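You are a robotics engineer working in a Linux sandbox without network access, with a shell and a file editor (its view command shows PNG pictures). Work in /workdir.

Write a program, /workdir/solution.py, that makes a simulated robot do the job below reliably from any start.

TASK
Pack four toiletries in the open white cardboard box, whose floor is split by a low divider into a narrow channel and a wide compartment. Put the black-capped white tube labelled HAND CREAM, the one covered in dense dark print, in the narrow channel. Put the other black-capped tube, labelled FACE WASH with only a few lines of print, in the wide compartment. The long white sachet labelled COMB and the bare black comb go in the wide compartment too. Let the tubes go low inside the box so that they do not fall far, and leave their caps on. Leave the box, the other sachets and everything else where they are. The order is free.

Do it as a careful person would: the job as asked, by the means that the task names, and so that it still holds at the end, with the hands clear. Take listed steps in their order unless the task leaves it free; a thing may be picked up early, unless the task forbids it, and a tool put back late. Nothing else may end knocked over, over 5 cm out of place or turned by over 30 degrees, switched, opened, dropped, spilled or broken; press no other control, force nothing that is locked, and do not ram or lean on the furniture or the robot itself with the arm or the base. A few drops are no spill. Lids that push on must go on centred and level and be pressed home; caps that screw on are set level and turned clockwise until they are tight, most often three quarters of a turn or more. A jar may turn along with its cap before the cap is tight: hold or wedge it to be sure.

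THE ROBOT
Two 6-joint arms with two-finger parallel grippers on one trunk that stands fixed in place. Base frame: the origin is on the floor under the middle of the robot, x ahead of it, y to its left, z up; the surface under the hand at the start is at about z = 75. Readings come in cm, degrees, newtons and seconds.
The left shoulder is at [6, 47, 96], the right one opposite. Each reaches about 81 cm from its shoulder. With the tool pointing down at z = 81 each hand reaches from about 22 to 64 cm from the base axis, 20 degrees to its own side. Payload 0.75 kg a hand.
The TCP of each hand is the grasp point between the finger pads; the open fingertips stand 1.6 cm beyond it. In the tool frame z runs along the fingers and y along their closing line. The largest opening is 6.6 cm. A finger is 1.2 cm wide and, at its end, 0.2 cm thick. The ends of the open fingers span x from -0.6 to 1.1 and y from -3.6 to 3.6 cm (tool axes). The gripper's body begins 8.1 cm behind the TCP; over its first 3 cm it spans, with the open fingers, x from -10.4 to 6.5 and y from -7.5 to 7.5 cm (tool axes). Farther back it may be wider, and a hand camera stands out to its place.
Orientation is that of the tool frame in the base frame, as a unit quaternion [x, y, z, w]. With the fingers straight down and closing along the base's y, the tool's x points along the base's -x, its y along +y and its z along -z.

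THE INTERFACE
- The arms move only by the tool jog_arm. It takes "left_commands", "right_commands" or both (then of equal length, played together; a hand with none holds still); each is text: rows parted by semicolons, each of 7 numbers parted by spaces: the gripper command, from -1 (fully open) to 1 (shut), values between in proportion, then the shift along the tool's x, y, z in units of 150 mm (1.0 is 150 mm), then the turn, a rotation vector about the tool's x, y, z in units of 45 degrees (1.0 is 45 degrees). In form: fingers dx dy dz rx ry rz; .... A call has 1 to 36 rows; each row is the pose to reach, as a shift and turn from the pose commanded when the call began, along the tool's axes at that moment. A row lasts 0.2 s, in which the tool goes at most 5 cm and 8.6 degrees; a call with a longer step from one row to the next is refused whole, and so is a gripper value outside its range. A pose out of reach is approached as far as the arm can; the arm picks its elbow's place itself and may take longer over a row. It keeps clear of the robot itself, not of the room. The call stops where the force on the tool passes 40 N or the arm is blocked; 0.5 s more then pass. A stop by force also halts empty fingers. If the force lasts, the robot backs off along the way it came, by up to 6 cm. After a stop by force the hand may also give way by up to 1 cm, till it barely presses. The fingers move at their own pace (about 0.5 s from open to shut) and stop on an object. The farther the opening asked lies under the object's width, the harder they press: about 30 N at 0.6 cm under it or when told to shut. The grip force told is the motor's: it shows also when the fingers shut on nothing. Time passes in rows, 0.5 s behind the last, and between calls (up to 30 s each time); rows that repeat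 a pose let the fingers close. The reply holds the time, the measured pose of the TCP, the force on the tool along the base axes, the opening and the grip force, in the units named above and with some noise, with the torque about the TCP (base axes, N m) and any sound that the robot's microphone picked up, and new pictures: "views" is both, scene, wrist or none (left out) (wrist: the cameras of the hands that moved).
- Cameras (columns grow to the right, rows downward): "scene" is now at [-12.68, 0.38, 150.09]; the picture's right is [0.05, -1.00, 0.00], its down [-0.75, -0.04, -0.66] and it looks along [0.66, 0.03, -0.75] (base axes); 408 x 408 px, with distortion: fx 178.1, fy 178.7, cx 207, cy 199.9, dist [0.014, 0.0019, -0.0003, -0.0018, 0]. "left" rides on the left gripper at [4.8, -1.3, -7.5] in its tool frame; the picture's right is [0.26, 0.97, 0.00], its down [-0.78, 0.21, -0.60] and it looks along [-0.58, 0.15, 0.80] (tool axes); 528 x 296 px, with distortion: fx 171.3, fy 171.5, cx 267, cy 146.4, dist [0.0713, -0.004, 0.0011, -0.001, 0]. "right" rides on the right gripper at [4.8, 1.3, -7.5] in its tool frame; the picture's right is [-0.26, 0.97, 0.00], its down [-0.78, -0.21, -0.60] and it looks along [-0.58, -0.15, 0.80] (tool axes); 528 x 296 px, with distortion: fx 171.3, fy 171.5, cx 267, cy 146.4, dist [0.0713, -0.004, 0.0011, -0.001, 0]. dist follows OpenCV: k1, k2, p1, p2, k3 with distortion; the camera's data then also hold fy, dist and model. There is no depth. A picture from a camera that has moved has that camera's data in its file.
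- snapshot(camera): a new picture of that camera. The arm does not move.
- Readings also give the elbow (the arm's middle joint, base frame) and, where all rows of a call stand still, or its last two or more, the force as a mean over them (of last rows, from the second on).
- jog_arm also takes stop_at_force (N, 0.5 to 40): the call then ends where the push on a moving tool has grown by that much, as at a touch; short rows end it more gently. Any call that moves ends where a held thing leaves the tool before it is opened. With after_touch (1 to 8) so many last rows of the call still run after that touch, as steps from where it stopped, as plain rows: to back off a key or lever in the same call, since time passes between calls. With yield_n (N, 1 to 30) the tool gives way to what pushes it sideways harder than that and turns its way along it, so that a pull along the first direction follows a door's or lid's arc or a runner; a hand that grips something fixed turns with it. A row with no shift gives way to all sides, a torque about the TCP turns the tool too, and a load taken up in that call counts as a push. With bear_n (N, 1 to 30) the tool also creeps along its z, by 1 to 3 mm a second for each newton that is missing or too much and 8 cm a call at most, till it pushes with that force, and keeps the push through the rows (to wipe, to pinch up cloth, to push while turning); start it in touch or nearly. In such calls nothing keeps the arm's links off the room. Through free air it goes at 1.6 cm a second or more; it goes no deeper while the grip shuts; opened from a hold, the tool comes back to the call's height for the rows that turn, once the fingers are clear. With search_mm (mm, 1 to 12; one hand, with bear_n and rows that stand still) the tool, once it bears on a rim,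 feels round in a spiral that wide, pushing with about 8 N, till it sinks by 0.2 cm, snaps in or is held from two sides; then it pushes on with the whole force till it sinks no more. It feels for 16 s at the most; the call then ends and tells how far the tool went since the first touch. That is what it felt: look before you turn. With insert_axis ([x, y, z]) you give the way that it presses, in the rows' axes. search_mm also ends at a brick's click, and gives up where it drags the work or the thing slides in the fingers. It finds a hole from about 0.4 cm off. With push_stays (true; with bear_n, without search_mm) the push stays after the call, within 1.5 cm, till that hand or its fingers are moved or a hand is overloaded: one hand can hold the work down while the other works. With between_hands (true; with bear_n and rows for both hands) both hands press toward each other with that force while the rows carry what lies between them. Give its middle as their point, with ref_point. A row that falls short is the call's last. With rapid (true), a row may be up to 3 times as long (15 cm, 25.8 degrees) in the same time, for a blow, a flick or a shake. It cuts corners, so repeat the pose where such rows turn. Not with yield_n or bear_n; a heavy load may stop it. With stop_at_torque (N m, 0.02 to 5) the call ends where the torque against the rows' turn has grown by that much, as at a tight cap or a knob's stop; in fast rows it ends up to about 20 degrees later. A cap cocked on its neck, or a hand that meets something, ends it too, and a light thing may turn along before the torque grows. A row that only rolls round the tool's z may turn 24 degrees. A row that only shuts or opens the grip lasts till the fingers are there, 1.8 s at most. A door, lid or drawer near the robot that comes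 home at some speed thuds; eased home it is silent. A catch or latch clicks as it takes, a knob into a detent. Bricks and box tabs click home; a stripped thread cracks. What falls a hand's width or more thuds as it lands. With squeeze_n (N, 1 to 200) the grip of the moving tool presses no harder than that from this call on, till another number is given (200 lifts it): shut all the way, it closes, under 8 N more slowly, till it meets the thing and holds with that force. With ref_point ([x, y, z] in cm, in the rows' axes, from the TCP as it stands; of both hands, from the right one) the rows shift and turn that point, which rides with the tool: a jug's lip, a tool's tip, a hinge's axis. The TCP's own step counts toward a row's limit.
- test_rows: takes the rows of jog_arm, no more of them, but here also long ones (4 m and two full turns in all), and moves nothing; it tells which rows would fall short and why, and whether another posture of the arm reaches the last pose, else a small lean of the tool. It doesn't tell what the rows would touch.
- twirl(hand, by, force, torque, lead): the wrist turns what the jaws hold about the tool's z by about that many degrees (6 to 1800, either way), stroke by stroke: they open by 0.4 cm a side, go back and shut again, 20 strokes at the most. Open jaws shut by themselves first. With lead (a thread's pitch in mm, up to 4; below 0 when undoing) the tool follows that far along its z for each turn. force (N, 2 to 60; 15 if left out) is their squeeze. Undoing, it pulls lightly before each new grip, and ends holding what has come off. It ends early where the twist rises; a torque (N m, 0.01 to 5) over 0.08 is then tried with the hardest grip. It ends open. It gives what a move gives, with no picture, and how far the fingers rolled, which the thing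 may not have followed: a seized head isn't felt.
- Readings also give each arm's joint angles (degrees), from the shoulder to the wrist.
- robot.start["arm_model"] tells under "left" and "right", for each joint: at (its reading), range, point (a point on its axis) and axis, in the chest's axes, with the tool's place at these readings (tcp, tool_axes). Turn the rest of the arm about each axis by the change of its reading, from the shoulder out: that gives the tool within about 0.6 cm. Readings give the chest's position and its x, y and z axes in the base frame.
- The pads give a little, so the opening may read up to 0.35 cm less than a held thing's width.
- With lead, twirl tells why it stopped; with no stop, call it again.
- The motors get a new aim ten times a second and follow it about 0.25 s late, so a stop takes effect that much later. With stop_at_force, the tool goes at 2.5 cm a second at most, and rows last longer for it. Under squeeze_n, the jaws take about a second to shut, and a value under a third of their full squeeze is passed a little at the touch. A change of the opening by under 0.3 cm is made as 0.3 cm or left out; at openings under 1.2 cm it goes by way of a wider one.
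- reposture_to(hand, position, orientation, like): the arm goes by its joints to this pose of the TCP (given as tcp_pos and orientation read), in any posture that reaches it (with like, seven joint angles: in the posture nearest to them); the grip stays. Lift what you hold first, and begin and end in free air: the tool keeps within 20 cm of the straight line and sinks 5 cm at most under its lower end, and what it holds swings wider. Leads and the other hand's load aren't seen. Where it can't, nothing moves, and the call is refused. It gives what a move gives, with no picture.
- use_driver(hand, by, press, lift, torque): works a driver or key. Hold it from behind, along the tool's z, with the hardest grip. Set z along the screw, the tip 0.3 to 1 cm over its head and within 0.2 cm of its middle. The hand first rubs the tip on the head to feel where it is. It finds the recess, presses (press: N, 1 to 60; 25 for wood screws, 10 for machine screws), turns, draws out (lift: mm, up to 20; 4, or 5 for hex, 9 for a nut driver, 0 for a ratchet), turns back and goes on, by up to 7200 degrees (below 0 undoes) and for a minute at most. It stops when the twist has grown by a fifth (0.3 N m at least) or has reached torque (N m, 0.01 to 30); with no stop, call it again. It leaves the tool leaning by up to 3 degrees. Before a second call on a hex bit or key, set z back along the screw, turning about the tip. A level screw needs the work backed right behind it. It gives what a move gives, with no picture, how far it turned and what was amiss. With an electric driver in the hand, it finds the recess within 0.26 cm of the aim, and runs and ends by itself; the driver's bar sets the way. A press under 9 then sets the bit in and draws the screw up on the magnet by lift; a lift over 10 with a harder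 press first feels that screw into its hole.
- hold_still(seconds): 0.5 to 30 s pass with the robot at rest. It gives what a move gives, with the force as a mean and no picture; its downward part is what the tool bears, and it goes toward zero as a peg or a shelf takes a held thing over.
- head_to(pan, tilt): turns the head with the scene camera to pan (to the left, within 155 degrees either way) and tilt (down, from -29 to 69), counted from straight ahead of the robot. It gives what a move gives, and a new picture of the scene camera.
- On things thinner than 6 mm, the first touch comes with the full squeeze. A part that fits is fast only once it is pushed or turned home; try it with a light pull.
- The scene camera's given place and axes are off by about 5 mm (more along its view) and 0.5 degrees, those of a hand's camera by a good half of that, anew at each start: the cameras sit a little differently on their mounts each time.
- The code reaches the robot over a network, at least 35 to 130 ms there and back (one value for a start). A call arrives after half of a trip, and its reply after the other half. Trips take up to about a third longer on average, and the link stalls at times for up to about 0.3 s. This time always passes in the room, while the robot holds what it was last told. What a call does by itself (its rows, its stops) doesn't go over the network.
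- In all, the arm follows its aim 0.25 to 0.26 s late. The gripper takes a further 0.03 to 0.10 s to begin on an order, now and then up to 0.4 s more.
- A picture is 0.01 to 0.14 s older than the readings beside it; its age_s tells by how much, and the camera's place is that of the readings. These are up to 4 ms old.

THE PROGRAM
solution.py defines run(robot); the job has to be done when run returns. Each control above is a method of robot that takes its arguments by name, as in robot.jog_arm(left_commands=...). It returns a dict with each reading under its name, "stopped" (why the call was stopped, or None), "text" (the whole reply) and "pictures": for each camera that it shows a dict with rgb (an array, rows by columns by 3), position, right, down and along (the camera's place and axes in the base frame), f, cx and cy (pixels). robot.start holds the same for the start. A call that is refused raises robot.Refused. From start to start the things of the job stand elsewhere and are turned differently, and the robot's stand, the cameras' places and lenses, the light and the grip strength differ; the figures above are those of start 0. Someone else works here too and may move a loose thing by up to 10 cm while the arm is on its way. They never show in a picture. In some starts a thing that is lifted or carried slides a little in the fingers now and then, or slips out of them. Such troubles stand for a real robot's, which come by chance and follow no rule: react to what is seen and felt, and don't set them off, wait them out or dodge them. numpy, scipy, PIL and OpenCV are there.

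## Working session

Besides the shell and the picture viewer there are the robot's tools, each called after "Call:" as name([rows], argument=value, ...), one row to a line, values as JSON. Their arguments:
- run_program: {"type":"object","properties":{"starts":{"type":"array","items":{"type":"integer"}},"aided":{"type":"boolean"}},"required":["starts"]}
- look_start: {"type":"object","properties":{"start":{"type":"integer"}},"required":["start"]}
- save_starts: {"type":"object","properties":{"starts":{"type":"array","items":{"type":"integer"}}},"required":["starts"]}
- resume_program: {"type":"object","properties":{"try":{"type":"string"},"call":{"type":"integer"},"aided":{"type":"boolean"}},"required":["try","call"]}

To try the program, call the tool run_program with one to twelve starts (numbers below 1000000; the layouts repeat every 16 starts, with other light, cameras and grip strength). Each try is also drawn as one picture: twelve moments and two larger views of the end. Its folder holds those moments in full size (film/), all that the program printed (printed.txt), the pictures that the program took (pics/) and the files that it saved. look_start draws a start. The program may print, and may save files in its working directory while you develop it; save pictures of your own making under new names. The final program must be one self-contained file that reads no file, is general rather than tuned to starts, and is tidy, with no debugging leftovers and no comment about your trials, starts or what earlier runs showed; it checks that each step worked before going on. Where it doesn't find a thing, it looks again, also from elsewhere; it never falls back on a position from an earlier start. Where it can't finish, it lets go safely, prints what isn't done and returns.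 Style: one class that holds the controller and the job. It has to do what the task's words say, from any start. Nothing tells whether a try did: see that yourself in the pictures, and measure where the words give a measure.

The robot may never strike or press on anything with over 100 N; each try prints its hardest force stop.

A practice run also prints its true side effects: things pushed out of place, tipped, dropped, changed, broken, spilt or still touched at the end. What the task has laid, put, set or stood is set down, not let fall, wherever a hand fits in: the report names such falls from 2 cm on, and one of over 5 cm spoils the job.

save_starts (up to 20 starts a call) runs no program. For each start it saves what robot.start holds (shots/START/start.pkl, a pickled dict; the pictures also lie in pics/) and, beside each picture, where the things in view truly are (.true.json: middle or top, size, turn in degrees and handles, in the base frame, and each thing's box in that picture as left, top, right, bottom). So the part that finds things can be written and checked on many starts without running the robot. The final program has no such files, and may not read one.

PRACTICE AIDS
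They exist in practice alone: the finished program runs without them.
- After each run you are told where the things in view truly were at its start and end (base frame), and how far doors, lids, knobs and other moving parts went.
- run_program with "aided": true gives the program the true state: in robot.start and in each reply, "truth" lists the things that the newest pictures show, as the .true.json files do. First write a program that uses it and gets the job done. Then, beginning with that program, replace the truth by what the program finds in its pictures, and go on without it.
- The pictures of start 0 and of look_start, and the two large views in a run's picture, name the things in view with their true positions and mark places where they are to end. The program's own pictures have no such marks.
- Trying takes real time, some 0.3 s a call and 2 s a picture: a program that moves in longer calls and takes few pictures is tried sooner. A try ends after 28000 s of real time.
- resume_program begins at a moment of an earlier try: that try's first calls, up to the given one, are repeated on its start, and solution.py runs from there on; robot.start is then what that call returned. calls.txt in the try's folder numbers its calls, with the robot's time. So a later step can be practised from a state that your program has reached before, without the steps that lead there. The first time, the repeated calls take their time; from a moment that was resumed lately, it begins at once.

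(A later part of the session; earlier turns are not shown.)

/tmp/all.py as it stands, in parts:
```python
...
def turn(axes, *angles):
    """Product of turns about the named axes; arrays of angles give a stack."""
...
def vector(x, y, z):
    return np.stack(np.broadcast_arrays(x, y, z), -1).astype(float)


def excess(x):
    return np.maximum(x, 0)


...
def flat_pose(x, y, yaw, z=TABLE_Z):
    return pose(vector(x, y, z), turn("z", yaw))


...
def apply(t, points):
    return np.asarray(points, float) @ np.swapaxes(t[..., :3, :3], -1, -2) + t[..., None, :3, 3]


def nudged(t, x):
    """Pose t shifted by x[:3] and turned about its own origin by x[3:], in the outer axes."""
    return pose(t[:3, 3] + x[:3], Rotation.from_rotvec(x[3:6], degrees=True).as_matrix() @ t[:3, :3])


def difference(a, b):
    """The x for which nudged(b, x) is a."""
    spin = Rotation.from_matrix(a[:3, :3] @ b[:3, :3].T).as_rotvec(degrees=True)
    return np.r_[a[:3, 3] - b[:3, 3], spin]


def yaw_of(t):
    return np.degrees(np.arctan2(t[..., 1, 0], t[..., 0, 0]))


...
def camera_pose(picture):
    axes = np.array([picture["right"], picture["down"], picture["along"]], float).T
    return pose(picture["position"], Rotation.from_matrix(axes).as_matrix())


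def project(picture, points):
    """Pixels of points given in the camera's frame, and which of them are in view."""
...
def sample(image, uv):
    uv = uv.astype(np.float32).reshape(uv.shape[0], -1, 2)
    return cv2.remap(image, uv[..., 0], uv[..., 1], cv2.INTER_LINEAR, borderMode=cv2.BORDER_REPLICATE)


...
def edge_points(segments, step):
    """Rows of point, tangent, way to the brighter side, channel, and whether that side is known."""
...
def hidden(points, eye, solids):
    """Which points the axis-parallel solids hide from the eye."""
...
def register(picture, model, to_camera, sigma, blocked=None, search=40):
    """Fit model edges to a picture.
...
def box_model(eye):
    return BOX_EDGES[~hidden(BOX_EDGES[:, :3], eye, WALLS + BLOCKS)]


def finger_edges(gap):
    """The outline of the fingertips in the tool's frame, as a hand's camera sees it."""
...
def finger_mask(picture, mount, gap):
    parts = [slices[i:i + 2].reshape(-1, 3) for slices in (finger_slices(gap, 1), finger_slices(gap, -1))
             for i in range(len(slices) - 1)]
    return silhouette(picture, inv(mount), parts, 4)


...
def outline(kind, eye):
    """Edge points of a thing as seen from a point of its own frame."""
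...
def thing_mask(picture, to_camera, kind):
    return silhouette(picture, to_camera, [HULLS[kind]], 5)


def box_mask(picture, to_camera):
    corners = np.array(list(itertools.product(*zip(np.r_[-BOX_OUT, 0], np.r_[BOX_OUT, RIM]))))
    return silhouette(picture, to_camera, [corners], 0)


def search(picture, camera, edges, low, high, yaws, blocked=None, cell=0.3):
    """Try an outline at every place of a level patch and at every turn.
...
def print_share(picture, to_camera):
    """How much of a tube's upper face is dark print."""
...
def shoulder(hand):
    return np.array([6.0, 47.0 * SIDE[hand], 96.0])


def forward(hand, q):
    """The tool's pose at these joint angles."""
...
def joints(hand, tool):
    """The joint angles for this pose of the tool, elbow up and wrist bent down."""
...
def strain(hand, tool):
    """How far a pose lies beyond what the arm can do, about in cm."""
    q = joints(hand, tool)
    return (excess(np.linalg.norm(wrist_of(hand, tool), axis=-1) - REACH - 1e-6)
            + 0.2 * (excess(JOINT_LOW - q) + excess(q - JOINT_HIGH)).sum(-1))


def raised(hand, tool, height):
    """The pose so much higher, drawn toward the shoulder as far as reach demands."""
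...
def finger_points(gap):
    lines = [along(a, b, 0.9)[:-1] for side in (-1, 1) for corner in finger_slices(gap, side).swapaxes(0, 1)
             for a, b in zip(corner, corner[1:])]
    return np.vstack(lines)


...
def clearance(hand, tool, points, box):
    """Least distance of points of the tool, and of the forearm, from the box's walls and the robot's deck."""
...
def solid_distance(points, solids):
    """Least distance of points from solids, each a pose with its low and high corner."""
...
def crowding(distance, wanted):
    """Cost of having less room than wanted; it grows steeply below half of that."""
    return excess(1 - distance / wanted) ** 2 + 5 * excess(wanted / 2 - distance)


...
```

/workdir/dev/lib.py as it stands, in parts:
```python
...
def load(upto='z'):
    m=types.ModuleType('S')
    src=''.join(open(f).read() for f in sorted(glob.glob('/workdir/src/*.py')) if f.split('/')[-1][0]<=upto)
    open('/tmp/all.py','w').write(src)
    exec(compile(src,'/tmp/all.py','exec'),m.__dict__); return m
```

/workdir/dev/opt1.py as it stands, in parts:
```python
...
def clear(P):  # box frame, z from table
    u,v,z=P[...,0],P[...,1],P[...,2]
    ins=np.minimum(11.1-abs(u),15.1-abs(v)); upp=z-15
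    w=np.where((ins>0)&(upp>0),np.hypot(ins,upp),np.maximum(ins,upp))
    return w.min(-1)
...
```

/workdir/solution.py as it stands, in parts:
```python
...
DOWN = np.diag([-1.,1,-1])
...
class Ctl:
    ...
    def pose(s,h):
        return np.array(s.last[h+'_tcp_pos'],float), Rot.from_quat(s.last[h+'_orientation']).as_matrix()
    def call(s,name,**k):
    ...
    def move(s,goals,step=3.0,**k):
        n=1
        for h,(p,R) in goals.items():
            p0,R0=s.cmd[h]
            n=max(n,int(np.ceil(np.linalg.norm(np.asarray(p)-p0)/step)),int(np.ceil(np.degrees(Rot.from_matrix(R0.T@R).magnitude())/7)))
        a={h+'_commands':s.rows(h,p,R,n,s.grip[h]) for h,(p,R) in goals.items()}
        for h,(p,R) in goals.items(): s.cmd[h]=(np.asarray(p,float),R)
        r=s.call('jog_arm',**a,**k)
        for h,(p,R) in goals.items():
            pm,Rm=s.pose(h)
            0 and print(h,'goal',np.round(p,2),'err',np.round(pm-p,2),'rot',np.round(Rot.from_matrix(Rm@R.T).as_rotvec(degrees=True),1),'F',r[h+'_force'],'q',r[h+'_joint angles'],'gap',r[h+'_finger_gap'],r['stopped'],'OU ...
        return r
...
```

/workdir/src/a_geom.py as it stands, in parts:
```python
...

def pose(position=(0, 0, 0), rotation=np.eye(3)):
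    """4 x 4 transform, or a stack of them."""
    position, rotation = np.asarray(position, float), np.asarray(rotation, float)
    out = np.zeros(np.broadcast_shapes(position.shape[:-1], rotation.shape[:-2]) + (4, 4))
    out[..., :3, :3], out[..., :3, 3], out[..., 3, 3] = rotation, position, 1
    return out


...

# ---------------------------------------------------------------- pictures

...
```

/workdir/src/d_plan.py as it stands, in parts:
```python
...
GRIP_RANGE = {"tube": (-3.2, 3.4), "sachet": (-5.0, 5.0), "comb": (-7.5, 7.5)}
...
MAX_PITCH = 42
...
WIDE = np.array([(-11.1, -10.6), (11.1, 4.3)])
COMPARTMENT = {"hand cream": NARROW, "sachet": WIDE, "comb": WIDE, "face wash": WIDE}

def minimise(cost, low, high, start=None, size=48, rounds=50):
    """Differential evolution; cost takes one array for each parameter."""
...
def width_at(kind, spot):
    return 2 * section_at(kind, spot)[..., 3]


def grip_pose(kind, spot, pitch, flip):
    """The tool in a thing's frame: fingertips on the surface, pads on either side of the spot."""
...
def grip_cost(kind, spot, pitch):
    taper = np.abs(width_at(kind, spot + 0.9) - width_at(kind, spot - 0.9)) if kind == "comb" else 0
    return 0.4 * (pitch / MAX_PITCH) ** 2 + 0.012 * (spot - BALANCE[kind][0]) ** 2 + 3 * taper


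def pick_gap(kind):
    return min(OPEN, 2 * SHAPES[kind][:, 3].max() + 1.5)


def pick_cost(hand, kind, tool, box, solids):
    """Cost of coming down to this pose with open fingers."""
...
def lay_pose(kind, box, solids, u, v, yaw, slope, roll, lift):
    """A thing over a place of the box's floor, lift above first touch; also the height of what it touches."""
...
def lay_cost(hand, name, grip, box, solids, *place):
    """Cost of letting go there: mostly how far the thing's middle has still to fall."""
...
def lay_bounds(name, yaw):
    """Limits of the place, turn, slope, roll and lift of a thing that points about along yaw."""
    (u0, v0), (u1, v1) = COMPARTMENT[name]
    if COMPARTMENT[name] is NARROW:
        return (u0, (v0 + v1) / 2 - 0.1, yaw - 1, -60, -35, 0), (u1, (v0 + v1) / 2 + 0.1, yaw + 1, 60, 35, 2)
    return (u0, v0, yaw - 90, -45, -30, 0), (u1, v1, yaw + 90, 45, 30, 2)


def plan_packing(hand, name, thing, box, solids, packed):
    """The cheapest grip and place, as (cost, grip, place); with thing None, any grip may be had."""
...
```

```bash
cd /workdir && cat >> src/d_plan.py <<'E'


def plan_place(hand, name, grip, box, packed, start):
    """The cheapest place for a thing as it is held, as (cost, place)."""
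    low, high = lay_bounds(name, 180 * np.rint(start[2] / 180))
    return minimise(lambda *place: lay_cost(hand, name, grip, box, packed, *place), low, high, start)


def plan_relay(giver, taker, kind, thing, second, box, solids):
    """A grip and a free place on the table from where the taker gets the second grip, as (cost, grip, pose)."""
    first, last = GRIP_RANGE[kind]
    plans = []
    for flip in (0, 1):
        def cost(spot, pitch, x, y, yaw):
            grip, there = grip_pose(kind, spot, pitch, flip), flat_pose(x, y, yaw)
            points = apply(there, HULLS[kind])
            room = np.minimum(solid_distance(points, solids + [(box, np.r_[-BOX_OUT, 0], np.r_[BOX_OUT, RIM])]),
                              points[..., 0].min(-1) - max(DECK_X + 3, box[0, 3] - 40))
            return (grip_cost(kind, spot, pitch) + pick_cost(giver, kind, thing @ grip, box, solids)
                    + pick_cost(giver, kind, there @ grip, box, solids) + crowding(room, 2)
                    + pick_cost(taker, kind, there @ second, box, solids) + 0.002 * np.abs(y - box[1, 3]))

        total, best = minimise(cost, (first, -MAX_PITCH, DECK_X, box[1, 3] - 25, -180),
                               (last, MAX_PITCH, box[0, 3], box[1, 3] + 20, 180), size=72)
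        plans.append((total, (*best[:2], flip), flat_pose(*best[2:])))
    return min(plans, key=lambda plan: plan[0])


def plan_view(hand, picture, mount, targets, distance, box, now):
    """A pose from which the hand's camera sees the targets past its open fingers, as (cost, pose)."""
    free = np.pad(1 - finger_mask(picture, mount, OPEN), 1).astype(np.uint8)
    margin = cv2.distanceTransform(free, cv2.DIST_L2, 3) - cv2.distanceTransform(1 - free, cv2.DIST_L2, 3)
    points = np.vstack([finger_points(OPEN)[::4], BODY[hand]])
    middle = targets.mean(0)
    in_box = apply(inv(box), targets)

    def tool_at(x, y, z, yaw, pitch):
        return pose(vector(x, y, z), turn("zy", yaw, -pitch) @ DOWN)

    def cost(*parameters):
        tool = tool_at(*parameters)
        camera = tool @ mount
        uv = project(picture, apply(inv(camera), targets))[0]
        within = np.clip(uv, 0, np.subtract(free.shape[::-1], 3))
        short = excess(12 - sample(margin, within + 1)) + np.abs(uv - within).sum(-1)
        eye = (inv(box) @ camera)[:, None, :3, 3]
        at_rim = in_box[:, :2] + (eye - in_box)[..., :2] * ((RIM - in_box[:, 2]) / np.maximum((eye - in_box)[..., 2], 1))[..., None]
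        walled = (np.abs(in_box[:, :2]) < BOX_IN).all(-1) * excess(np.abs(at_rim) - BOX_IN).max(-1)
        return (3 * np.tanh(short / 40 + walled / 3).mean(-1) + 10 * strain(hand, tool)
                + 3 * crowding(clearance(hand, tool, points, box), 3.5) + 0.3 * (parameters[4] / 45) ** 2
                + (np.linalg.norm(camera[:, :3, 3] - middle, axis=1) / distance - 1) ** 2
                + 0.001 * np.abs(joints(hand, tool) - now).max(-1))

    total, best = minimise(cost, (*(middle[:2] - 25), TABLE_Z + 9, -180, -25), (*(middle[:2] + 25), TABLE_Z + 35, 180, 50))
    return total, tool_at(*best)
E
cat > src/e_job.py <<'E'


# ---------------------------------------------------------------- the controller and the job

# Prior spreads (cm, degrees) of the six numbers that are estimated for each of these.
SPREAD = {"left joints": (1.2, 1.2, 1.5, 3.5, 2.5, 3), "left": (0.2, 0.2, 0.2, 0.5, 0.5, 0.5),
          "right joints": (1.2, 1.2, 1.5, 3.5, 2.5, 3), "right": (0.2, 0.2, 0.2, 0.5, 0.5, 0.5),
          "scene": (0.7, 0.7, 0.7, 0.5, 0.5, 0.5), "box": (1.5, 1.5, 0.02, 0.05, 0.05, 3),
          **{name: (1.5, 1.5, 0.05, 0.5, 0.5, 5) for name in KIND}}
PART = {key: slice(6 * i, 6 * i + 6) for i, key in enumerate(SPREAD)}
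IN_HAND = (0.6, 0.15, 0.4, 4, 7, 3)
IN_BOX = (1.2, 0.8, 0.4, 6, 6, 5)
# How far, in degrees, friction makes each joint trail its command when it turns up and down.
LAG_UP = np.array([0.25, 0.55, 0.45, 0.3, 0.4, 0.3])
LAG_DOWN = np.array([-0.25, -1.0, -0.55, -0.3, -0.4, -0.3])
SQUEEZE = {"tube": 16, "sachet": 12, "comb": 20}
PRESS = {"tube": -0.1, "sachet": 0.2, "comb": 0.3}
FOUND = {"tube": 0.66, "sachet": 0.78, "comb": 0.78}


class Setback(Exception):
    """A step did not work; the thing is looked for anew."""


class Packer:
    """Finds the box and the four things, and packs them one by one under the eye of the hand cameras.

    One Kalman filter holds the errors of the joint readings and of the scene camera, and the poses of the box and
    the things. Every picture updates it by a fit of known outlines.
    """

    def __init__(self, robot):
        self.robot = robot
        self.now = dict(robot.start)
        self.pictures = dict(robot.start["pictures"])
        self.command = {}
        self.fingers = dict.fromkeys(SIDE, -1.0)
        self.parked = dict.fromkeys(SIDE, False)
        self.mounts = {hand: [] for hand in SIDE}
        self.calibrated = set()
        self.x = np.zeros(6 * len(SPREAD))
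        self.cov = np.diag(np.concatenate(list(SPREAD.values())) ** 2)
        self.base = {}
        self.holder = {}
        self.packed = []

    # ------------------------------------------------------------ what is known

    def reading(self, hand):
        return pose(self.now[f"{hand}_tcp_pos"], Rotation.from_quat(self.now[f"{hand}_orientation"]).as_matrix())

    def angles(self, hand):
        return np.delete(self.now[f"{hand}_joint angles"], 2).astype(float)

    def gap(self, hand):
        return self.now[f"{hand}_finger_gap"]

    def tool(self, hand, x=None):
        """Where the tool truly is."""
        x, q = self.x if x is None else x, self.angles(hand)
        error = difference(forward(hand, q + x[PART[f"{hand} joints"]]), forward(hand, q))
        return nudged(self.reading(hand), error + x[PART[hand]])

    def mount(self, hand):
        shift = np.median(self.mounts[hand], 0) if self.mounts[hand] else np.zeros(3)
        return pose(shift) @ self.pictures[hand]["mount"]

    def eye(self, camera, x=None):
        x = self.x if x is None else x
        if camera == "scene":
            return nudged(camera_pose(self.pictures[camera]), x[PART[camera]])
        return self.tool(camera, x) @ self.mount(camera)

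    def where(self, name, x=None):
        x = self.x if x is None else x
        here = nudged(self.base[name], x[PART[name]])
        return self.tool(self.holder[name], x) @ here if name in self.holder else here

    def grip(self, name):
        """The tool in the frame of the thing that it holds."""
        return inv(nudged(self.base[name], self.x[PART[name]]))

    def solids(self, names):
        return [(self.where(name), HULLS[KIND[name]].min(0), HULLS[KIND[name]].max(0)) for name in names]

    def others(self, name):
        return [other for other in KIND if other != name and other in self.base]

    def suppose(self, name, here, spread=None):
        """Start the estimate of a pose afresh."""
        part = PART[name]
        self.base[name], self.x[part] = here, 0
        self.cov[part], self.cov[:, part] = 0, 0
        self.cov[part, part] = np.diag(np.square(SPREAD[name] if spread is None else spread))

    def doubt(self, key, spread):
        self.cov[PART[key], PART[key]] += np.diag(np.square(spread))

    # ------------------------------------------------------------ seeing

    def look(self, camera):
        if camera == "scene":
            self.pictures[camera] = self.robot.snapshot(camera=camera)["pictures"][camera]
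            return
        self.send(camera, [self.command[camera]], views="wrist")
        picture = self.pictures[camera] = dict(self.now["pictures"][camera])
        picture["mount"] = inv(self.reading(camera)) @ camera_pose(picture)
        if self.gap(camera) > 3.5 and camera not in self.holder.values() and len(self.mounts[camera]) < 9:
            edges = finger_edges(self.gap(camera))
            shift, _, support = register(picture, lambda eye: edges, lambda x: inv(pose(x) @ picture["mount"]),
                                         [0.25] * 3, search=16)
            if support > 0.5:
                self.mounts[camera].append(shift)

    def cover(self, camera, name):
        """The part of a picture where the fingers or a held thing hide the named one."""
        picture = self.pictures[camera]
        if camera == "scene":
            return np.zeros(picture["rgb"].shape[:2], np.float32)
        mask = finger_mask(picture, self.mount(camera), self.gap(camera))
        for held, hand in self.holder.items():
            if hand == camera and held != name:
                mask = np.maximum(mask, thing_mask(picture, inv(self.eye(camera)) @ self.where(held), KIND[held]))
        return mask

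    def fit(self, camera, name):
        """Fit a thing's outline to the last picture: the support, and the estimates that would follow."""
        def to_camera(x):
            return inv(self.eye(camera, x)) @ self.where(name, x)

        def model(eye):
            if name == "box":
                return box_model(eye)
            edges, to_box = outline(KIND[name], eye), inv(self.where("box")) @ self.where(name)
            return edges[~hidden(apply(to_box, edges[:, :3]), apply(to_box, [eye])[0], WALLS + BLOCKS * (name in self.packed))]

        here, slope = to_camera(self.x), np.zeros((6, len(self.x)))
        for key in {camera, f"{camera} joints", name} & set(PART):
            for i in range(len(self.x))[PART[key]]:
                slope[:, i] = difference(to_camera(self.x + 0.01 * np.eye(len(self.x))[i]), here) / 0.01
        gain = self.cov @ slope.T @ np.linalg.inv(np.linalg.cholesky(slope @ self.cov @ slope.T)).T
        z, information, support = register(self.pictures[camera], model, lambda z: to_camera(self.x + gain @ z),
                                           np.ones(6), self.cover(camera, name), 9 if camera == "scene" else 40)
        cov = self.cov - gain @ (np.eye(6) - np.linalg.inv(information)) @ gain.T
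        return support * (z @ z < 30), self.x + gain @ z, cov

    def observe(self, camera, name, needed=0.6):
        support, x, cov = self.fit(camera, name)
        if support >= needed:
            self.x, self.cov = x, cov
        return support >= needed

    def observe_any(self, camera, name, poses, spread=None, needed=0.6):
        """Of several supposed poses of a thing, go on with the one that fits best."""
        fits = []
        for here in poses:
            self.suppose(name, here, spread)
            fits.append(self.fit(camera, name))
        best = int(np.argmax([fit[0] for fit in fits]))
        self.suppose(name, poses[best], spread)
        if fits[best][0] >= needed:
            self.x, self.cov = fits[best][1:]
        return fits[best][0] >= needed

    def view(self, hand, targets, distance):
        """Take a picture of these points with the hand's camera."""
        goal = plan_view(hand, self.pictures[hand], self.mount(hand), targets, distance, self.where("box"),
                         self.angles(hand))[1]
        self.fingers[hand] = -1.0
        self.travel(hand, goal)
        self.look(hand)

    # ------------------------------------------------------------ moving

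    def update(self, reply):
        before = {hand: self.angles(hand) for hand in SIDE}
        self.now.update(reply)
        for hand in SIDE:
            keep, part = np.exp(-np.abs(self.angles(hand) - before[hand]).max() / 40), PART[hand]
            self.x[part] *= keep
            self.cov[part] *= keep
            self.cov[:, part] *= keep
            self.doubt(hand, np.multiply(SPREAD[hand], np.sqrt(1 - keep ** 2)))

    def restart(self, hand):
        """After a stop the commanded pose is unknown: command the present one."""
        self.update(self.robot.reposture_to(hand=hand, position=list(self.now[f"{hand}_tcp_pos"]),
                                            orientation=list(self.now[f"{hand}_orientation"]),
                                            like=list(self.now[f"{hand}_joint angles"])))
        self.command[hand] = self.angles(hand)

    def send(self, hand, aims, pace=1.0, **options):
        """Command a series of joint angles, in rows that the arm accepts."""
        series, last = [], self.command[hand]
        for aim in aims:
            step = difference(forward(hand, aim), forward(hand, last))
            count = int(max(np.linalg.norm(step[:3]) / 4, np.linalg.norm(step[3:]) / 7) / pace) + 1
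            series += list(np.linspace(last, aim, count + 1)[1:])
            last = aim
        for first in range(0, len(series), 36):
            batch = np.array(series[first:first + 36])
            steps = inv(forward(hand, self.command[hand])) @ forward(hand, batch)
            rows = np.c_[np.full(len(batch), self.fingers[hand]), steps[:, :3, 3] / 15,
                         Rotation.from_matrix(steps[:, :3, :3]).as_rotvec(degrees=True) / 45]
            text = "; ".join(" ".join(f"{value:.6f}" for value in row) for row in rows)
            self.update(self.robot.jog_arm(**{f"{hand}_commands": text}, **options))
            self.command[hand] = batch[-1]
            if self.now["stopped"] or "out of reach" in self.now["text"]:
                reason = self.now["stopped"] or "out of reach"
                self.restart(hand)
                raise Setback(f"the {hand} arm stopped: {reason}")

    def needed_angles(self, hand, goal):
        """The joint readings at which the tool truly is at the goal."""
        return joints(hand, nudged(goal, -self.x[PART[hand]])) - self.x[PART[f"{hand} joints"]]

    def drive(self, hand, path, pace=1.0):
        """Move the tool through true poses, leading each joint by its friction."""
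        last, aims = self.angles(hand), []
        lead = np.clip(self.command[hand] - last, 2 * LAG_DOWN, 2 * LAG_UP)
        for goal in path:
            q = self.needed_angles(hand, goal)
            lead = np.where(q > last + 0.08, np.maximum(lead, LAG_UP), np.where(q < last - 0.08, np.minimum(lead, LAG_DOWN), lead))
            aims.append(np.maximum(q + lead, JOINT_LOW - (0, 0, 0, 0, 8, 8)))
            last = q
        self.parked[hand] = False
        self.send(hand, aims, pace)

    def glide(self, hand, goal, pace=0.5):
        """Move the tool straight to a pose nearby."""
        start = self.tool(hand)
        step = difference(goal, start)
        count = int(max(np.linalg.norm(step[:3]) / 3.5, np.linalg.norm(step[3:]) / 6) / pace) + 1
        self.drive(hand, [raised(hand, nudged(start, step * (k + 1) / count), 0) for k in range(count - 1)] + [goal])

    def settle(self, hand, goal, tolerance=0.12, tries=4):
        for _ in range(tries):
            miss = difference(goal, self.tool(hand))
            if np.linalg.norm(miss[:3]) < tolerance and np.linalg.norm(miss[3:]) < 8 * tolerance:
                break
            self.glide(hand, goal)

    def carried_points(self, hand):
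        loads = [apply(inv(self.grip(name)), HULLS[KIND[name]]) for name in self.holder if self.holder[name] == hand]
        return np.vstack([finger_points(OPEN)[::2], BODY[hand], *loads])

    def travel(self, hand, goal):
        """Rise as far as is needed to cross over to the goal, and come down on it."""
        for other in SIDE:
            if other != hand:
                self.park(other)
        start, points, box = self.tool(hand), self.carried_points(hand), self.where("box")
        routes = []
        for level in min(start[2, 3], goal[2, 3]) + np.arange(0, 34, 3):
            up, down = excess(level - start[2, 3]), excess(level - goal[2, 3])
            a, b = joints(hand, raised(hand, start, up)), joints(hand, raised(hand, goal, down))
            cross = forward(hand, np.linspace(a, b, int(np.abs(a - b).max() / 3) + 2))
            room = min(clearance(hand, cross, points, box).min(), apply(cross, points)[..., 2].min() - TABLE_Z - 1.5)
            routes.append((min(room, 2.5) - 0.001 * level, up, cross, down))
            if room >= 2.5:
                break
        _, up, cross, down = max(routes, key=lambda route: route[0])
        self.drive(hand, [*(raised(hand, start, height) for height in np.arange(2, up, 2)), *cross,
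                          *(raised(hand, goal, height) for height in np.arange(0, down, 2)[::-1])])

    def parking_pose(self, hand):
        return pose((27, 45 * SIDE[hand], 105), DOWN)

    def park(self, hand):
        if not self.parked[hand]:
            self.parked[hand] = True
            self.travel(hand, self.parking_pose(hand))
            self.parked[hand] = True

    def open_to(self, hand, gap):
        self.fingers[hand] = float(np.clip(1 - 2 * gap / OPEN, -1, 1))
        self.send(hand, [self.command[hand]] * 2)

    # ------------------------------------------------------------ finding

    def begin(self):
        """Take both arms out of the scene camera's way."""
        for hand in SIDE:
            self.pictures[hand] = dict(self.pictures[hand], mount=inv(self.reading(hand)) @ camera_pose(self.pictures[hand]))
        for hand in SIDE:
            goal = self.parking_pose(hand)
            self.command[hand] = joints(hand, goal)
            self.update(self.robot.reposture_to(hand=hand, position=goal[:3, 3].tolist(), orientation=[0, 1, 0, 0],
                                                like=np.insert(self.command[hand], 2, 0).tolist()))
            self.parked[hand] = True
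        self.update(self.robot.head_to(pan=2, tilt=50))
        self.pictures["scene"] = self.now["pictures"]["scene"]

    def find_box(self):
        rim = BOX_EDGES[BOX_EDGES[:, 2] == RIM][::2]
        foot = edge_points([(np.r_[-BOX_OUT, 0], np.r_[BOX_OUT * (-1, 1), 0], (1, 0, 0), 0, 1)], 1.4)
        score, x, y, yaw = search(self.pictures["scene"], inv(flat_pose(0, 0, 0)) @ self.eye("scene"),
                                  np.vstack([rim, foot]), (38, -28), (82, 38), np.arange(-45, 46, 3.0))[0]
        if score < 0.1 or not self.observe_any("scene", "box", [flat_pose(x, y, yaw + half) for half in (0, 180)], needed=0.45):
            raise Setback("the box is not to be seen")

    def on_table(self, camera, kind):
        """Poses at which a picture shows such a thing on the table, the clearest first."""
        picture, box = self.pictures[camera], self.where("box")
        blocked = np.maximum(self.cover(camera, None), box_mask(picture, inv(self.eye(camera)) @ box))
        matches = search(picture, inv(flat_pose(0, 0, 0)) @ self.eye(camera), outline(kind, np.array([0, 0, 100.0]))[::2],
                         (DECK_X + 2, box[1, 3] - 42), (box[0, 3] + 10, box[1, 3] + 42), np.arange(0, 360, 5.0), blocked)
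        return [flat_pose(*match[1:]) for match in matches if match[0] > FOUND[kind]]

    def calibrate(self, hand):
        """Learn the arm's joint errors from two views of the box."""
        if hand in self.calibrated:
            return
        box = self.where("box")
        for targets, distance in ((BOX_EDGES[BOX_EDGES[:, 2] == RIM][::12, :3], 32), (BOX_EDGES[BOX_EDGES[:, 2] < 3][::12, :3], 28)):
            self.view(hand, apply(box, targets), distance)
            if self.observe(hand, "box"):
                self.calibrated.add(hand)
        if hand not in self.calibrated:
            raise Setback("the box is not where it was")

    def nearer_hand(self, name):
        return min(SIDE, key=lambda hand: np.linalg.norm(shoulder(hand) - self.where(name)[:3, 3]) - 12 * (hand == "left"))

    def inspect(self, name):
        """Look at a thing from close by."""
        hand, here = self.nearer_hand(name), self.where(name)
        self.calibrate(hand)
        self.view(hand, apply(here, HULLS[KIND[name]]), 19)
        self.observe(hand, "box")
        if not self.observe_any(hand, name, [here, here @ pose(rotation=turn("z", 180))]):
            raise Setback(f"the {name} is not where it was")
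        return hand

    def survey(self):
        self.find_box()
        tubes = self.on_table("scene", "tube")
        self.suppose("hand cream", tubes[0])
        self.suppose("face wash", tubes[1])
        for name in ("sachet", "comb"):
            self.suppose(name, self.on_table("scene", name)[0])
        prints = []
        for name in ("hand cream", "face wash"):
            hand = self.inspect(name)
            prints.append((print_share(self.pictures[hand], inv(self.eye(hand)) @ self.where(name)), self.where(name)))
        print([round(p[0], 3) for p in prints])
        for name, (_, here) in zip(("face wash", "hand cream"), sorted(prints, key=lambda entry: entry[0])):
            self.suppose(name, here)

    # ------------------------------------------------------------ handling

    def pick(self, hand, name, grip):
        kind = KIND[name]
        self.calibrate(hand)
        self.fingers[hand] = float(1 - 2 * pick_gap(kind) / OPEN)
        self.travel(hand, raised(hand, self.where(name) @ grip_pose(kind, *grip), 9))
        for height in (4, 1.5):
            self.look(hand)
            self.doubt(name, (0.4, 0.4, 0, 0, 0, 2))
            if not self.observe(hand, name):
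                raise Setback(f"the {name} is not where it was")
            goal = self.where(name) @ grip_pose(kind, *grip)
            self.settle(hand, raised(hand, goal, height), 0.4 if height > 2 else 0.12)
        self.settle(hand, raised(hand, goal, -PRESS[kind]), tries=2)
        self.fingers[hand] = 1.0
        self.send(hand, [self.command[hand]] * 3, squeeze_n=SQUEEZE[kind])
        if abs(self.gap(hand) - width_at(kind, grip[0]) + 0.1) > 0.6:
            self.open_to(hand, pick_gap(kind))
            raise Setback(f"the fingers missed the {name}")
        self.holder[name] = hand
        self.suppose(name, inv(grip_pose(kind, *grip)), IN_HAND)
        self.glide(hand, raised(hand, goal, 6))
        self.look(hand)
        self.check_hold(hand, name)

    def check_hold(self, hand, name):
        self.doubt(name, np.multiply(IN_HAND, 0.5))
        if self.gap(hand) < 1.2:
            raise Setback(f"the {name} slipped out")
        self.observe(hand, name)

    def release(self, hand, name, spread):
        here = self.where(name)
        self.open_to(hand, self.gap(hand) + 1.0)
        del self.holder[name]
        self.suppose(name, here, spread)

    def put_down(self, hand, name, there):
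        goal = there @ self.grip(name)
        self.travel(hand, raised(hand, goal, 5))
        self.settle(hand, raised(hand, goal, 1.2), 0.3)
        self.settle(hand, goal, 0.2, 2)
        self.release(hand, name, None)
        self.suppose(name, there)
        self.glide(hand, raised(hand, goal, 8))

    def lay(self, hand, name, place):
        kind = KIND[name]

        def replan(place):
            box, packed = self.where("box"), self.solids(self.packed)
            cost, place = plan_place(hand, name, self.grip(name), box, packed, place)
            print(name, "cost", round(cost, 2), np.round(place, 1))
            return place, lay_pose(kind, box, packed, *place)[0] @ self.grip(name)

        place, goal = replan(place)
        self.travel(hand, raised(hand, goal, 17))
        for height in (7, 1.5):
            self.look(hand)
            self.check_hold(hand, name)
            self.observe(hand, "box")
            place, goal = replan(place)
            self.settle(hand, raised(hand, goal, height + 8 * (height > 2)), 0.5)
            self.settle(hand, raised(hand, goal, height), 0.2)
        self.settle(hand, goal, 0.15, 3)
        self.release(hand, name, IN_BOX)
        self.suppose(name, lay_pose(kind, self.where("box"), self.solids(self.packed), *place[:3], 0, 0, 0)[0], IN_BOX)
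        self.packed.append(name)
        self.glide(hand, raised(hand, goal, 10))
        self.look(hand)
        self.observe(hand, "box")
        self.observe(hand, name)

    def pack(self, name):
        kind = KIND[name]
        if kind != "tube":
            self.inspect(name)
        box, solids, packed = self.where("box"), self.solids(self.others(name)), self.solids(self.packed)
        plans = {hand: plan_packing(hand, name, self.where(name), box, solids, packed) for hand in SIDE}
        hand = min(plans, key=lambda hand: plans[hand][0])
        cost, grip, place = plans[hand]
        print(name, hand, round(cost, 2), np.round(grip, 1), np.round(place, 1))
        if cost > 3:
            ideal = {hand: plan_packing(hand, name, None, box, solids, packed) for hand in SIDE}
            taker = min(ideal, key=lambda hand: ideal[hand][0])
            if ideal[taker][0] + 1 < cost:
                relays = {giver: plan_relay(giver, taker, kind, self.where(name), grip_pose(kind, *ideal[taker][1]), box, solids)
                          for giver in SIDE}
                giver = min(relays, key=lambda hand: relays[hand][0])
                print("relay", giver, taker, ideal[taker][0], relays[giver][:2], relays[giver][2][:2, 3], yaw_of(relays[giver][2]))
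                if relays[giver][0] + ideal[taker][0] + 0.5 < cost:
                    self.pick(giver, name, relays[giver][1])
                    self.put_down(giver, name, relays[giver][2])
                    hand, (cost, grip, place) = taker, ideal[taker]
        self.pick(hand, name, grip)
        self.lay(hand, name, place)

    def run(self):
        self.begin()
        self.survey()
        for name in COMPARTMENT:
            try:
                self.pack(name)
            except Setback as setback:
                print(setback)
                for hand in SIDE:
                    self.open_to(hand, OPEN)
                self.holder.clear()
                self.base.pop(name)
        for hand in SIDE:
            self.park(hand)


def run(robot):
    Packer(robot).run()
E
cat > dev/wrap.py <<'E'


# ================= development wrapper
import pickle, time, traceback, sys


class _Log:
    def __init__(s, robot):
        s._r = robot; s.start = robot.start; s.Refused = robot.Refused; s.log = [('start', {}, robot.start)]
    def __getattr__(s, name):
        def call(**k):
            r = getattr(s._r, name)(**k)
            e = dict(r)
            if 'pictures' in r:
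                e['pictures'] = {c: {**p, 'rgb': None} for c, p in r['pictures'].items()}
            s.log.append((name, k, e))
            return r
        return call


_print = print
_LINES = []
def print(*a):
    _LINES.append(' '.join(map(str, a)))
    _print(*a) if _LINES[-1].startswith('!') or not getattr(print, 'quiet', False) else None
def _note(*a):
    _LINES.append(' '.join(map(str, a)))


class _Dev(Packer):
    TRUE = {'hand cream': 'hand cream tube', 'face wash': 'face wash tube', 'sachet': 'comb sachet', 'comb': 'comb', 'box': 'white box'}
    def __init__(s, robot):
        super().__init__(robot); s.ov = {}; s.moves = []; s.npic = {}
    def n(s): return len(s.robot.log) - 1
    def look(s, camera):
        super().look(camera); s.npic[camera] = s.n()
    def fit(s, camera, name):
        sup, x, cov = super().fit(camera, name)
        p = s.pictures[camera]; key = (s.npic.get(camera, 0), camera)
        if key not in s.ov:
            s.ov[key] = cv2.resize((255 * (p['rgb'][:, :, ::-1] / 255.) ** .7).astype(np.uint8), None, fx=2, fy=2, interpolation=cv2.INTER_CUBIC)
            cv2.putText(s.ov[key], str(key[0]), (8, 580), 0, 1.2, (0, 255, 255), 2)
        T = inv(s.eye(camera, x)) @ s.where(name, x)
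        E = box_model(inv(T)[:3, 3]) if name == 'box' else outline(KIND[name], inv(T)[:3, 3])
        uv, ok = project(p, apply(T, E[:, :3])); ok &= sample(s.cover(camera, name), uv)[:, 0] < .5
        for q in uv[ok]:
            cv2.circle(s.ov[key], tuple(np.rint((q * 2 + .5) * 16).astype(int)), 26, (0, 0, 255) if sup < .6 else (255, 128, 0) if name == 'box' else (0, 255, 0), -1, cv2.LINE_AA, 4)
        W = s.where(name, x)
        t = [t for t in s.now.get('truth', []) if t['name'] == s.TRUE[name]]
        c = apply(W, [(0, 0, {'tube': .9, 'sachet': .45, 'comb': .2}.get(KIND.get(name), 7.5))])[0]
        rel = difference(inv(s.eye(camera, x)) @ W, inv(s.eye(camera)) @ s.where(name))
        _note('  [%d] fit %s %s sup %.2f n %d' % (s.n(), camera, name, sup, ok.sum()), 'at', np.round(c, 2), round(yaw_of(W), 1),
              'moved %.2f %.1f' % (np.linalg.norm(rel[:3]), np.linalg.norm(rel[3:])),
              ('err %s tilt %s' % (np.round(c - t[0]['centre'], 2), t[0].get('tilt'))) if t else '', ('hand %s' % np.round(x[PART[name]], 1)) if name in s.holder else '')
        return sup, x, cov
    def send(s, hand, aims, *a, **k):
        q0 = s.angles(hand); c0 = s.command[hand]
        try:
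            super().send(hand, aims, *a, **k)
        finally:
            s.moves.append((hand, q0, c0, np.array(aims), s.angles(hand), s.n()))
    def settle(s, hand, goal, *a, **k):
        n = s.n(); super().settle(hand, goal, *a, **k)
        _note('  [%d] settle %d calls, goal' % (s.n(), s.n() - n), np.round(goal[:3, 3], 1), 'miss', np.round(difference(s.tool(hand), goal), 2), 'F', s.now[hand + '_force'], 'gap', s.gap(hand), s.now[hand + '_grasp_force'])


def run(robot):
    np.set_printoptions(suppress=True, linewidth=200)
    log = _Log(robot); d = _Dev(log); t0 = time.process_time(); print.quiet = True
    try:
        d.run()
    except Exception:
        _note(traceback.format_exc()); _print('! CRASH', traceback.format_exc()[-600:])
    _note('offsets', np.round(d.x[PART['left joints']], 1), np.round(d.x[PART['right joints']], 1), 'cpu %.0f' % (time.process_time() - t0))
    open('notes.txt', 'w').write('\n'.join(_LINES) + '\n')
    pickle.dump({'log': log.log, 'moves': d.moves}, open('log.pkl', 'wb'))
    for (n, c), im in d.ov.items():
        cv2.imwrite('ov_%03d_%s.jpg' % (n, c), im, [cv2.IMWRITE_JPEG_QUALITY, 85])
E
cat > dev/build.sh <<'E'
#!/bin/bash
cd /workdir
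if [ "$1" = final ]; then cat src/*.py > solution.py; else cat src/*.py dev/wrap.py > solution.py; fi
python3 -c "import ast;ast.parse(open('solution.py').read())" && wc -l solution.py
E
chmod +x dev/build.sh; dev/build.sh
cat > dev/fake.py <<'E'
# kinematic stand-in to catch plain bugs before a real run
import sys,pickle; sys.path.insert(0,'/workdir')
import numpy as np, solution as S
from scipy.spatial.transform import Rotation as R
log=pickle.load(open('/workdir/runs/006_start17/log.pkl','rb'))
class Fake:
    class Refused(Exception): pass
    def __init__(s):
        s.start=log[0][1]; s.T={h:S.pose(s.start[h+'_tcp_pos'],R.from_quat(s.start[h+'_orientation']).as_matrix()) for h in S.SIDE}
        s.M={h:S.inv(s.T[h])@S.camera_pose(s.start['pictures'][h]) for h in S.SIDE}; s.g={h:6.6 for h in S.SIDE}; s.n=0
    def rep(s,pics={}):
        r={'stopped':None,'text':'','pictures':pics}; s.n+=1
        for h,T in s.T.items():
            r.update({h+'_tcp_pos':T[:3,3].round(2),h+'_orientation':R.from_matrix(T[:3,:3]).as_quat(),h+'_joint angles':np.insert(S.joints(h,T),2,0),h+'_finger_gap':s.g[h],h+'_force':0,h+'_grasp_force':0})
        return r
    def reposture_to(s,hand,position,orientation,like): s.T[hand]=S.pose(position,R.from_quat(orientation).as_matrix()); return s.rep()
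    def head_to(s,**k): return s.rep(log[2][-1]['pictures'])
    def snapshot(s,camera): return {'pictures':log[2][-1]['pictures']}
    def jog_arm(s,views=None,squeeze_n=None,**k):
        pics={}
        for key,t in k.items():
            h=key.split('_')[0]; rows=np.array([r.split() for r in t.split(';')],float); assert len(rows)<=36
            P=S.pose(rows[:,1:4]*15,R.from_rotvec(rows[:,4:]*45,degrees=True).as_matrix()); last=np.eye(4)
            for p in P:
                d=S.difference(p,last); last=p; assert np.linalg.norm(d[:3])<5 and np.linalg.norm(d[3:])<8.6,d
            s.T[h]=s.T[h]@P[-1]; s.g[h]=(1-rows[-1,0])*3.3
            if rows[-1,0]==1: s.g[h]={16:3.2,12:5.4,20:2.4}.get(squeeze_n,3.)
            if views:
                C=s.T[h]@s.M[h]; pics[h]={**s.start['pictures'][h],'position':C[:3,3],'right':C[:3,0],'down':C[:3,1],'along':C[:3,2]}
        return s.rep(pics)
reg=S.register
S.register=lambda p,m,tc,sig,*a,**k: reg(p,m,tc,sig,*a,**k) if p['rgb'].shape[0]==408 else (reg(p,m,tc,sig,*a,**k)[0]*0,np.eye(len(sig))*4,0.9)
import os; os.makedirs('/tmp/fake',exist_ok=True); os.chdir('/tmp/fake')
f=Fake(); S.run(f); print(f.n,'calls')
E
time python3 dev/fake.py; grep -v '^  \[' /tmp/fake/notes.txt
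```

```text
1253 solution.py
190 calls
[0.012, 0.077]
hand cream left 2.56 [ 3.4 -9.1  0. ] [ -1.8  10.1   0.7 -21.4  21.1   0. ]
hand cream cost 2.27 [ -3.2  10.1   1.  -21.4  21.2   0. ]
hand cream cost 2.27 [ -3.   10.1   1.  -21.4  21.3   0. ]
hand cream cost 2.27 [ -2.9  10.1   1.  -21.4  21.2   0. ]
sachet left 0.43 [0.6 8.8 1. ] [ -1.1  -0.3 180.2  -0.1   0.    0.1]
sachet cost 0.38 [ -0.9  -0.2 180.    0.   -0.    0.1]
sachet cost 0.37 [ -1.   -0.2 180.   -0.5  -0.    0. ]
sachet cost 0.37 [ -1.   -0.3 180.   -0.6   0.    0. ]
comb left 2.7 [ 1.5 34.3  1. ] [  1.4   0.8 169.5  -7.7  16.3   0. ]
comb cost 1.9 [  1.4   1.9 180.   -8.    0.    0. ]
comb cost 1.9 [  1.4   1.9 180.   -8.1  -0.1   0. ]
comb cost 1.9 [  1.4   1.9 180.   -8.2   0.1   0. ]
face wash left 0.12 [ -1.  -24.7   0. ] [ -0.9  -3.3 100.5  -6.3  -3.8   0. ]
face wash cost -0.07 [-1.9 -3.3 98.4 -6.3 -0.1  0. ]
face wash cost -0.07 [-2.2 -3.1 92.3 -6.3 -0.   0. ]
face wash cost -0.07 [-2.2 -3.1 92.4 -6.3 -0.   0. ]
offsets [0. 0. 0. 0. 0. 0.] [0. 0. 0. 0. 0. 0.] cpu 31
real	0m25.321s
user	0m31.472s
sys	0m0.249s
```

Call:
run_program(starts=[1], aided=true)

```text
start 1: the program ran to its end; ended at 149 s after 74 calls; force stops 4, the hardest at 40 N; side effects: none; picture: runs/007_start1/film.png
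truly, at the start (base frame, cm): hand cream tube middle [27.0, 25.0, 75.9], turned -90.0 degrees; narrow box compartment top [56.7, 19.9, 75.3], turned -93.0 degrees; face wash tube middle [37.0, 14.1, 75.9], turned -92.0 degrees; wide box compartment top [56.1, 6.8, 75.3], turned -93.0 degrees; comb sachet middle [32.0, 3.0, 75.5], turned 0.0 degrees; comb middle [33.1, -12.7, 75.2], turned 73.0 degrees; tube cap middle [42.2, 13.9, 76.3], turned -92.0 degrees; tube cap middle [21.8, 25.0, 76.3], turned -90.0 degrees; white box middle [56.2, 10.0, 82.5], turned -93.0 degrees; thick USB cable middle [67.0, 31.6, 75.9]
truly, at the end (base frame, cm): face wash tube middle [37.0, 14.1, 75.9], turned -92.0 degrees; comb sachet middle [32.0, 3.0, 75.5], turned 0.0 degrees; comb middle [33.1, -12.7, 75.2], turned 73.0 degrees
```

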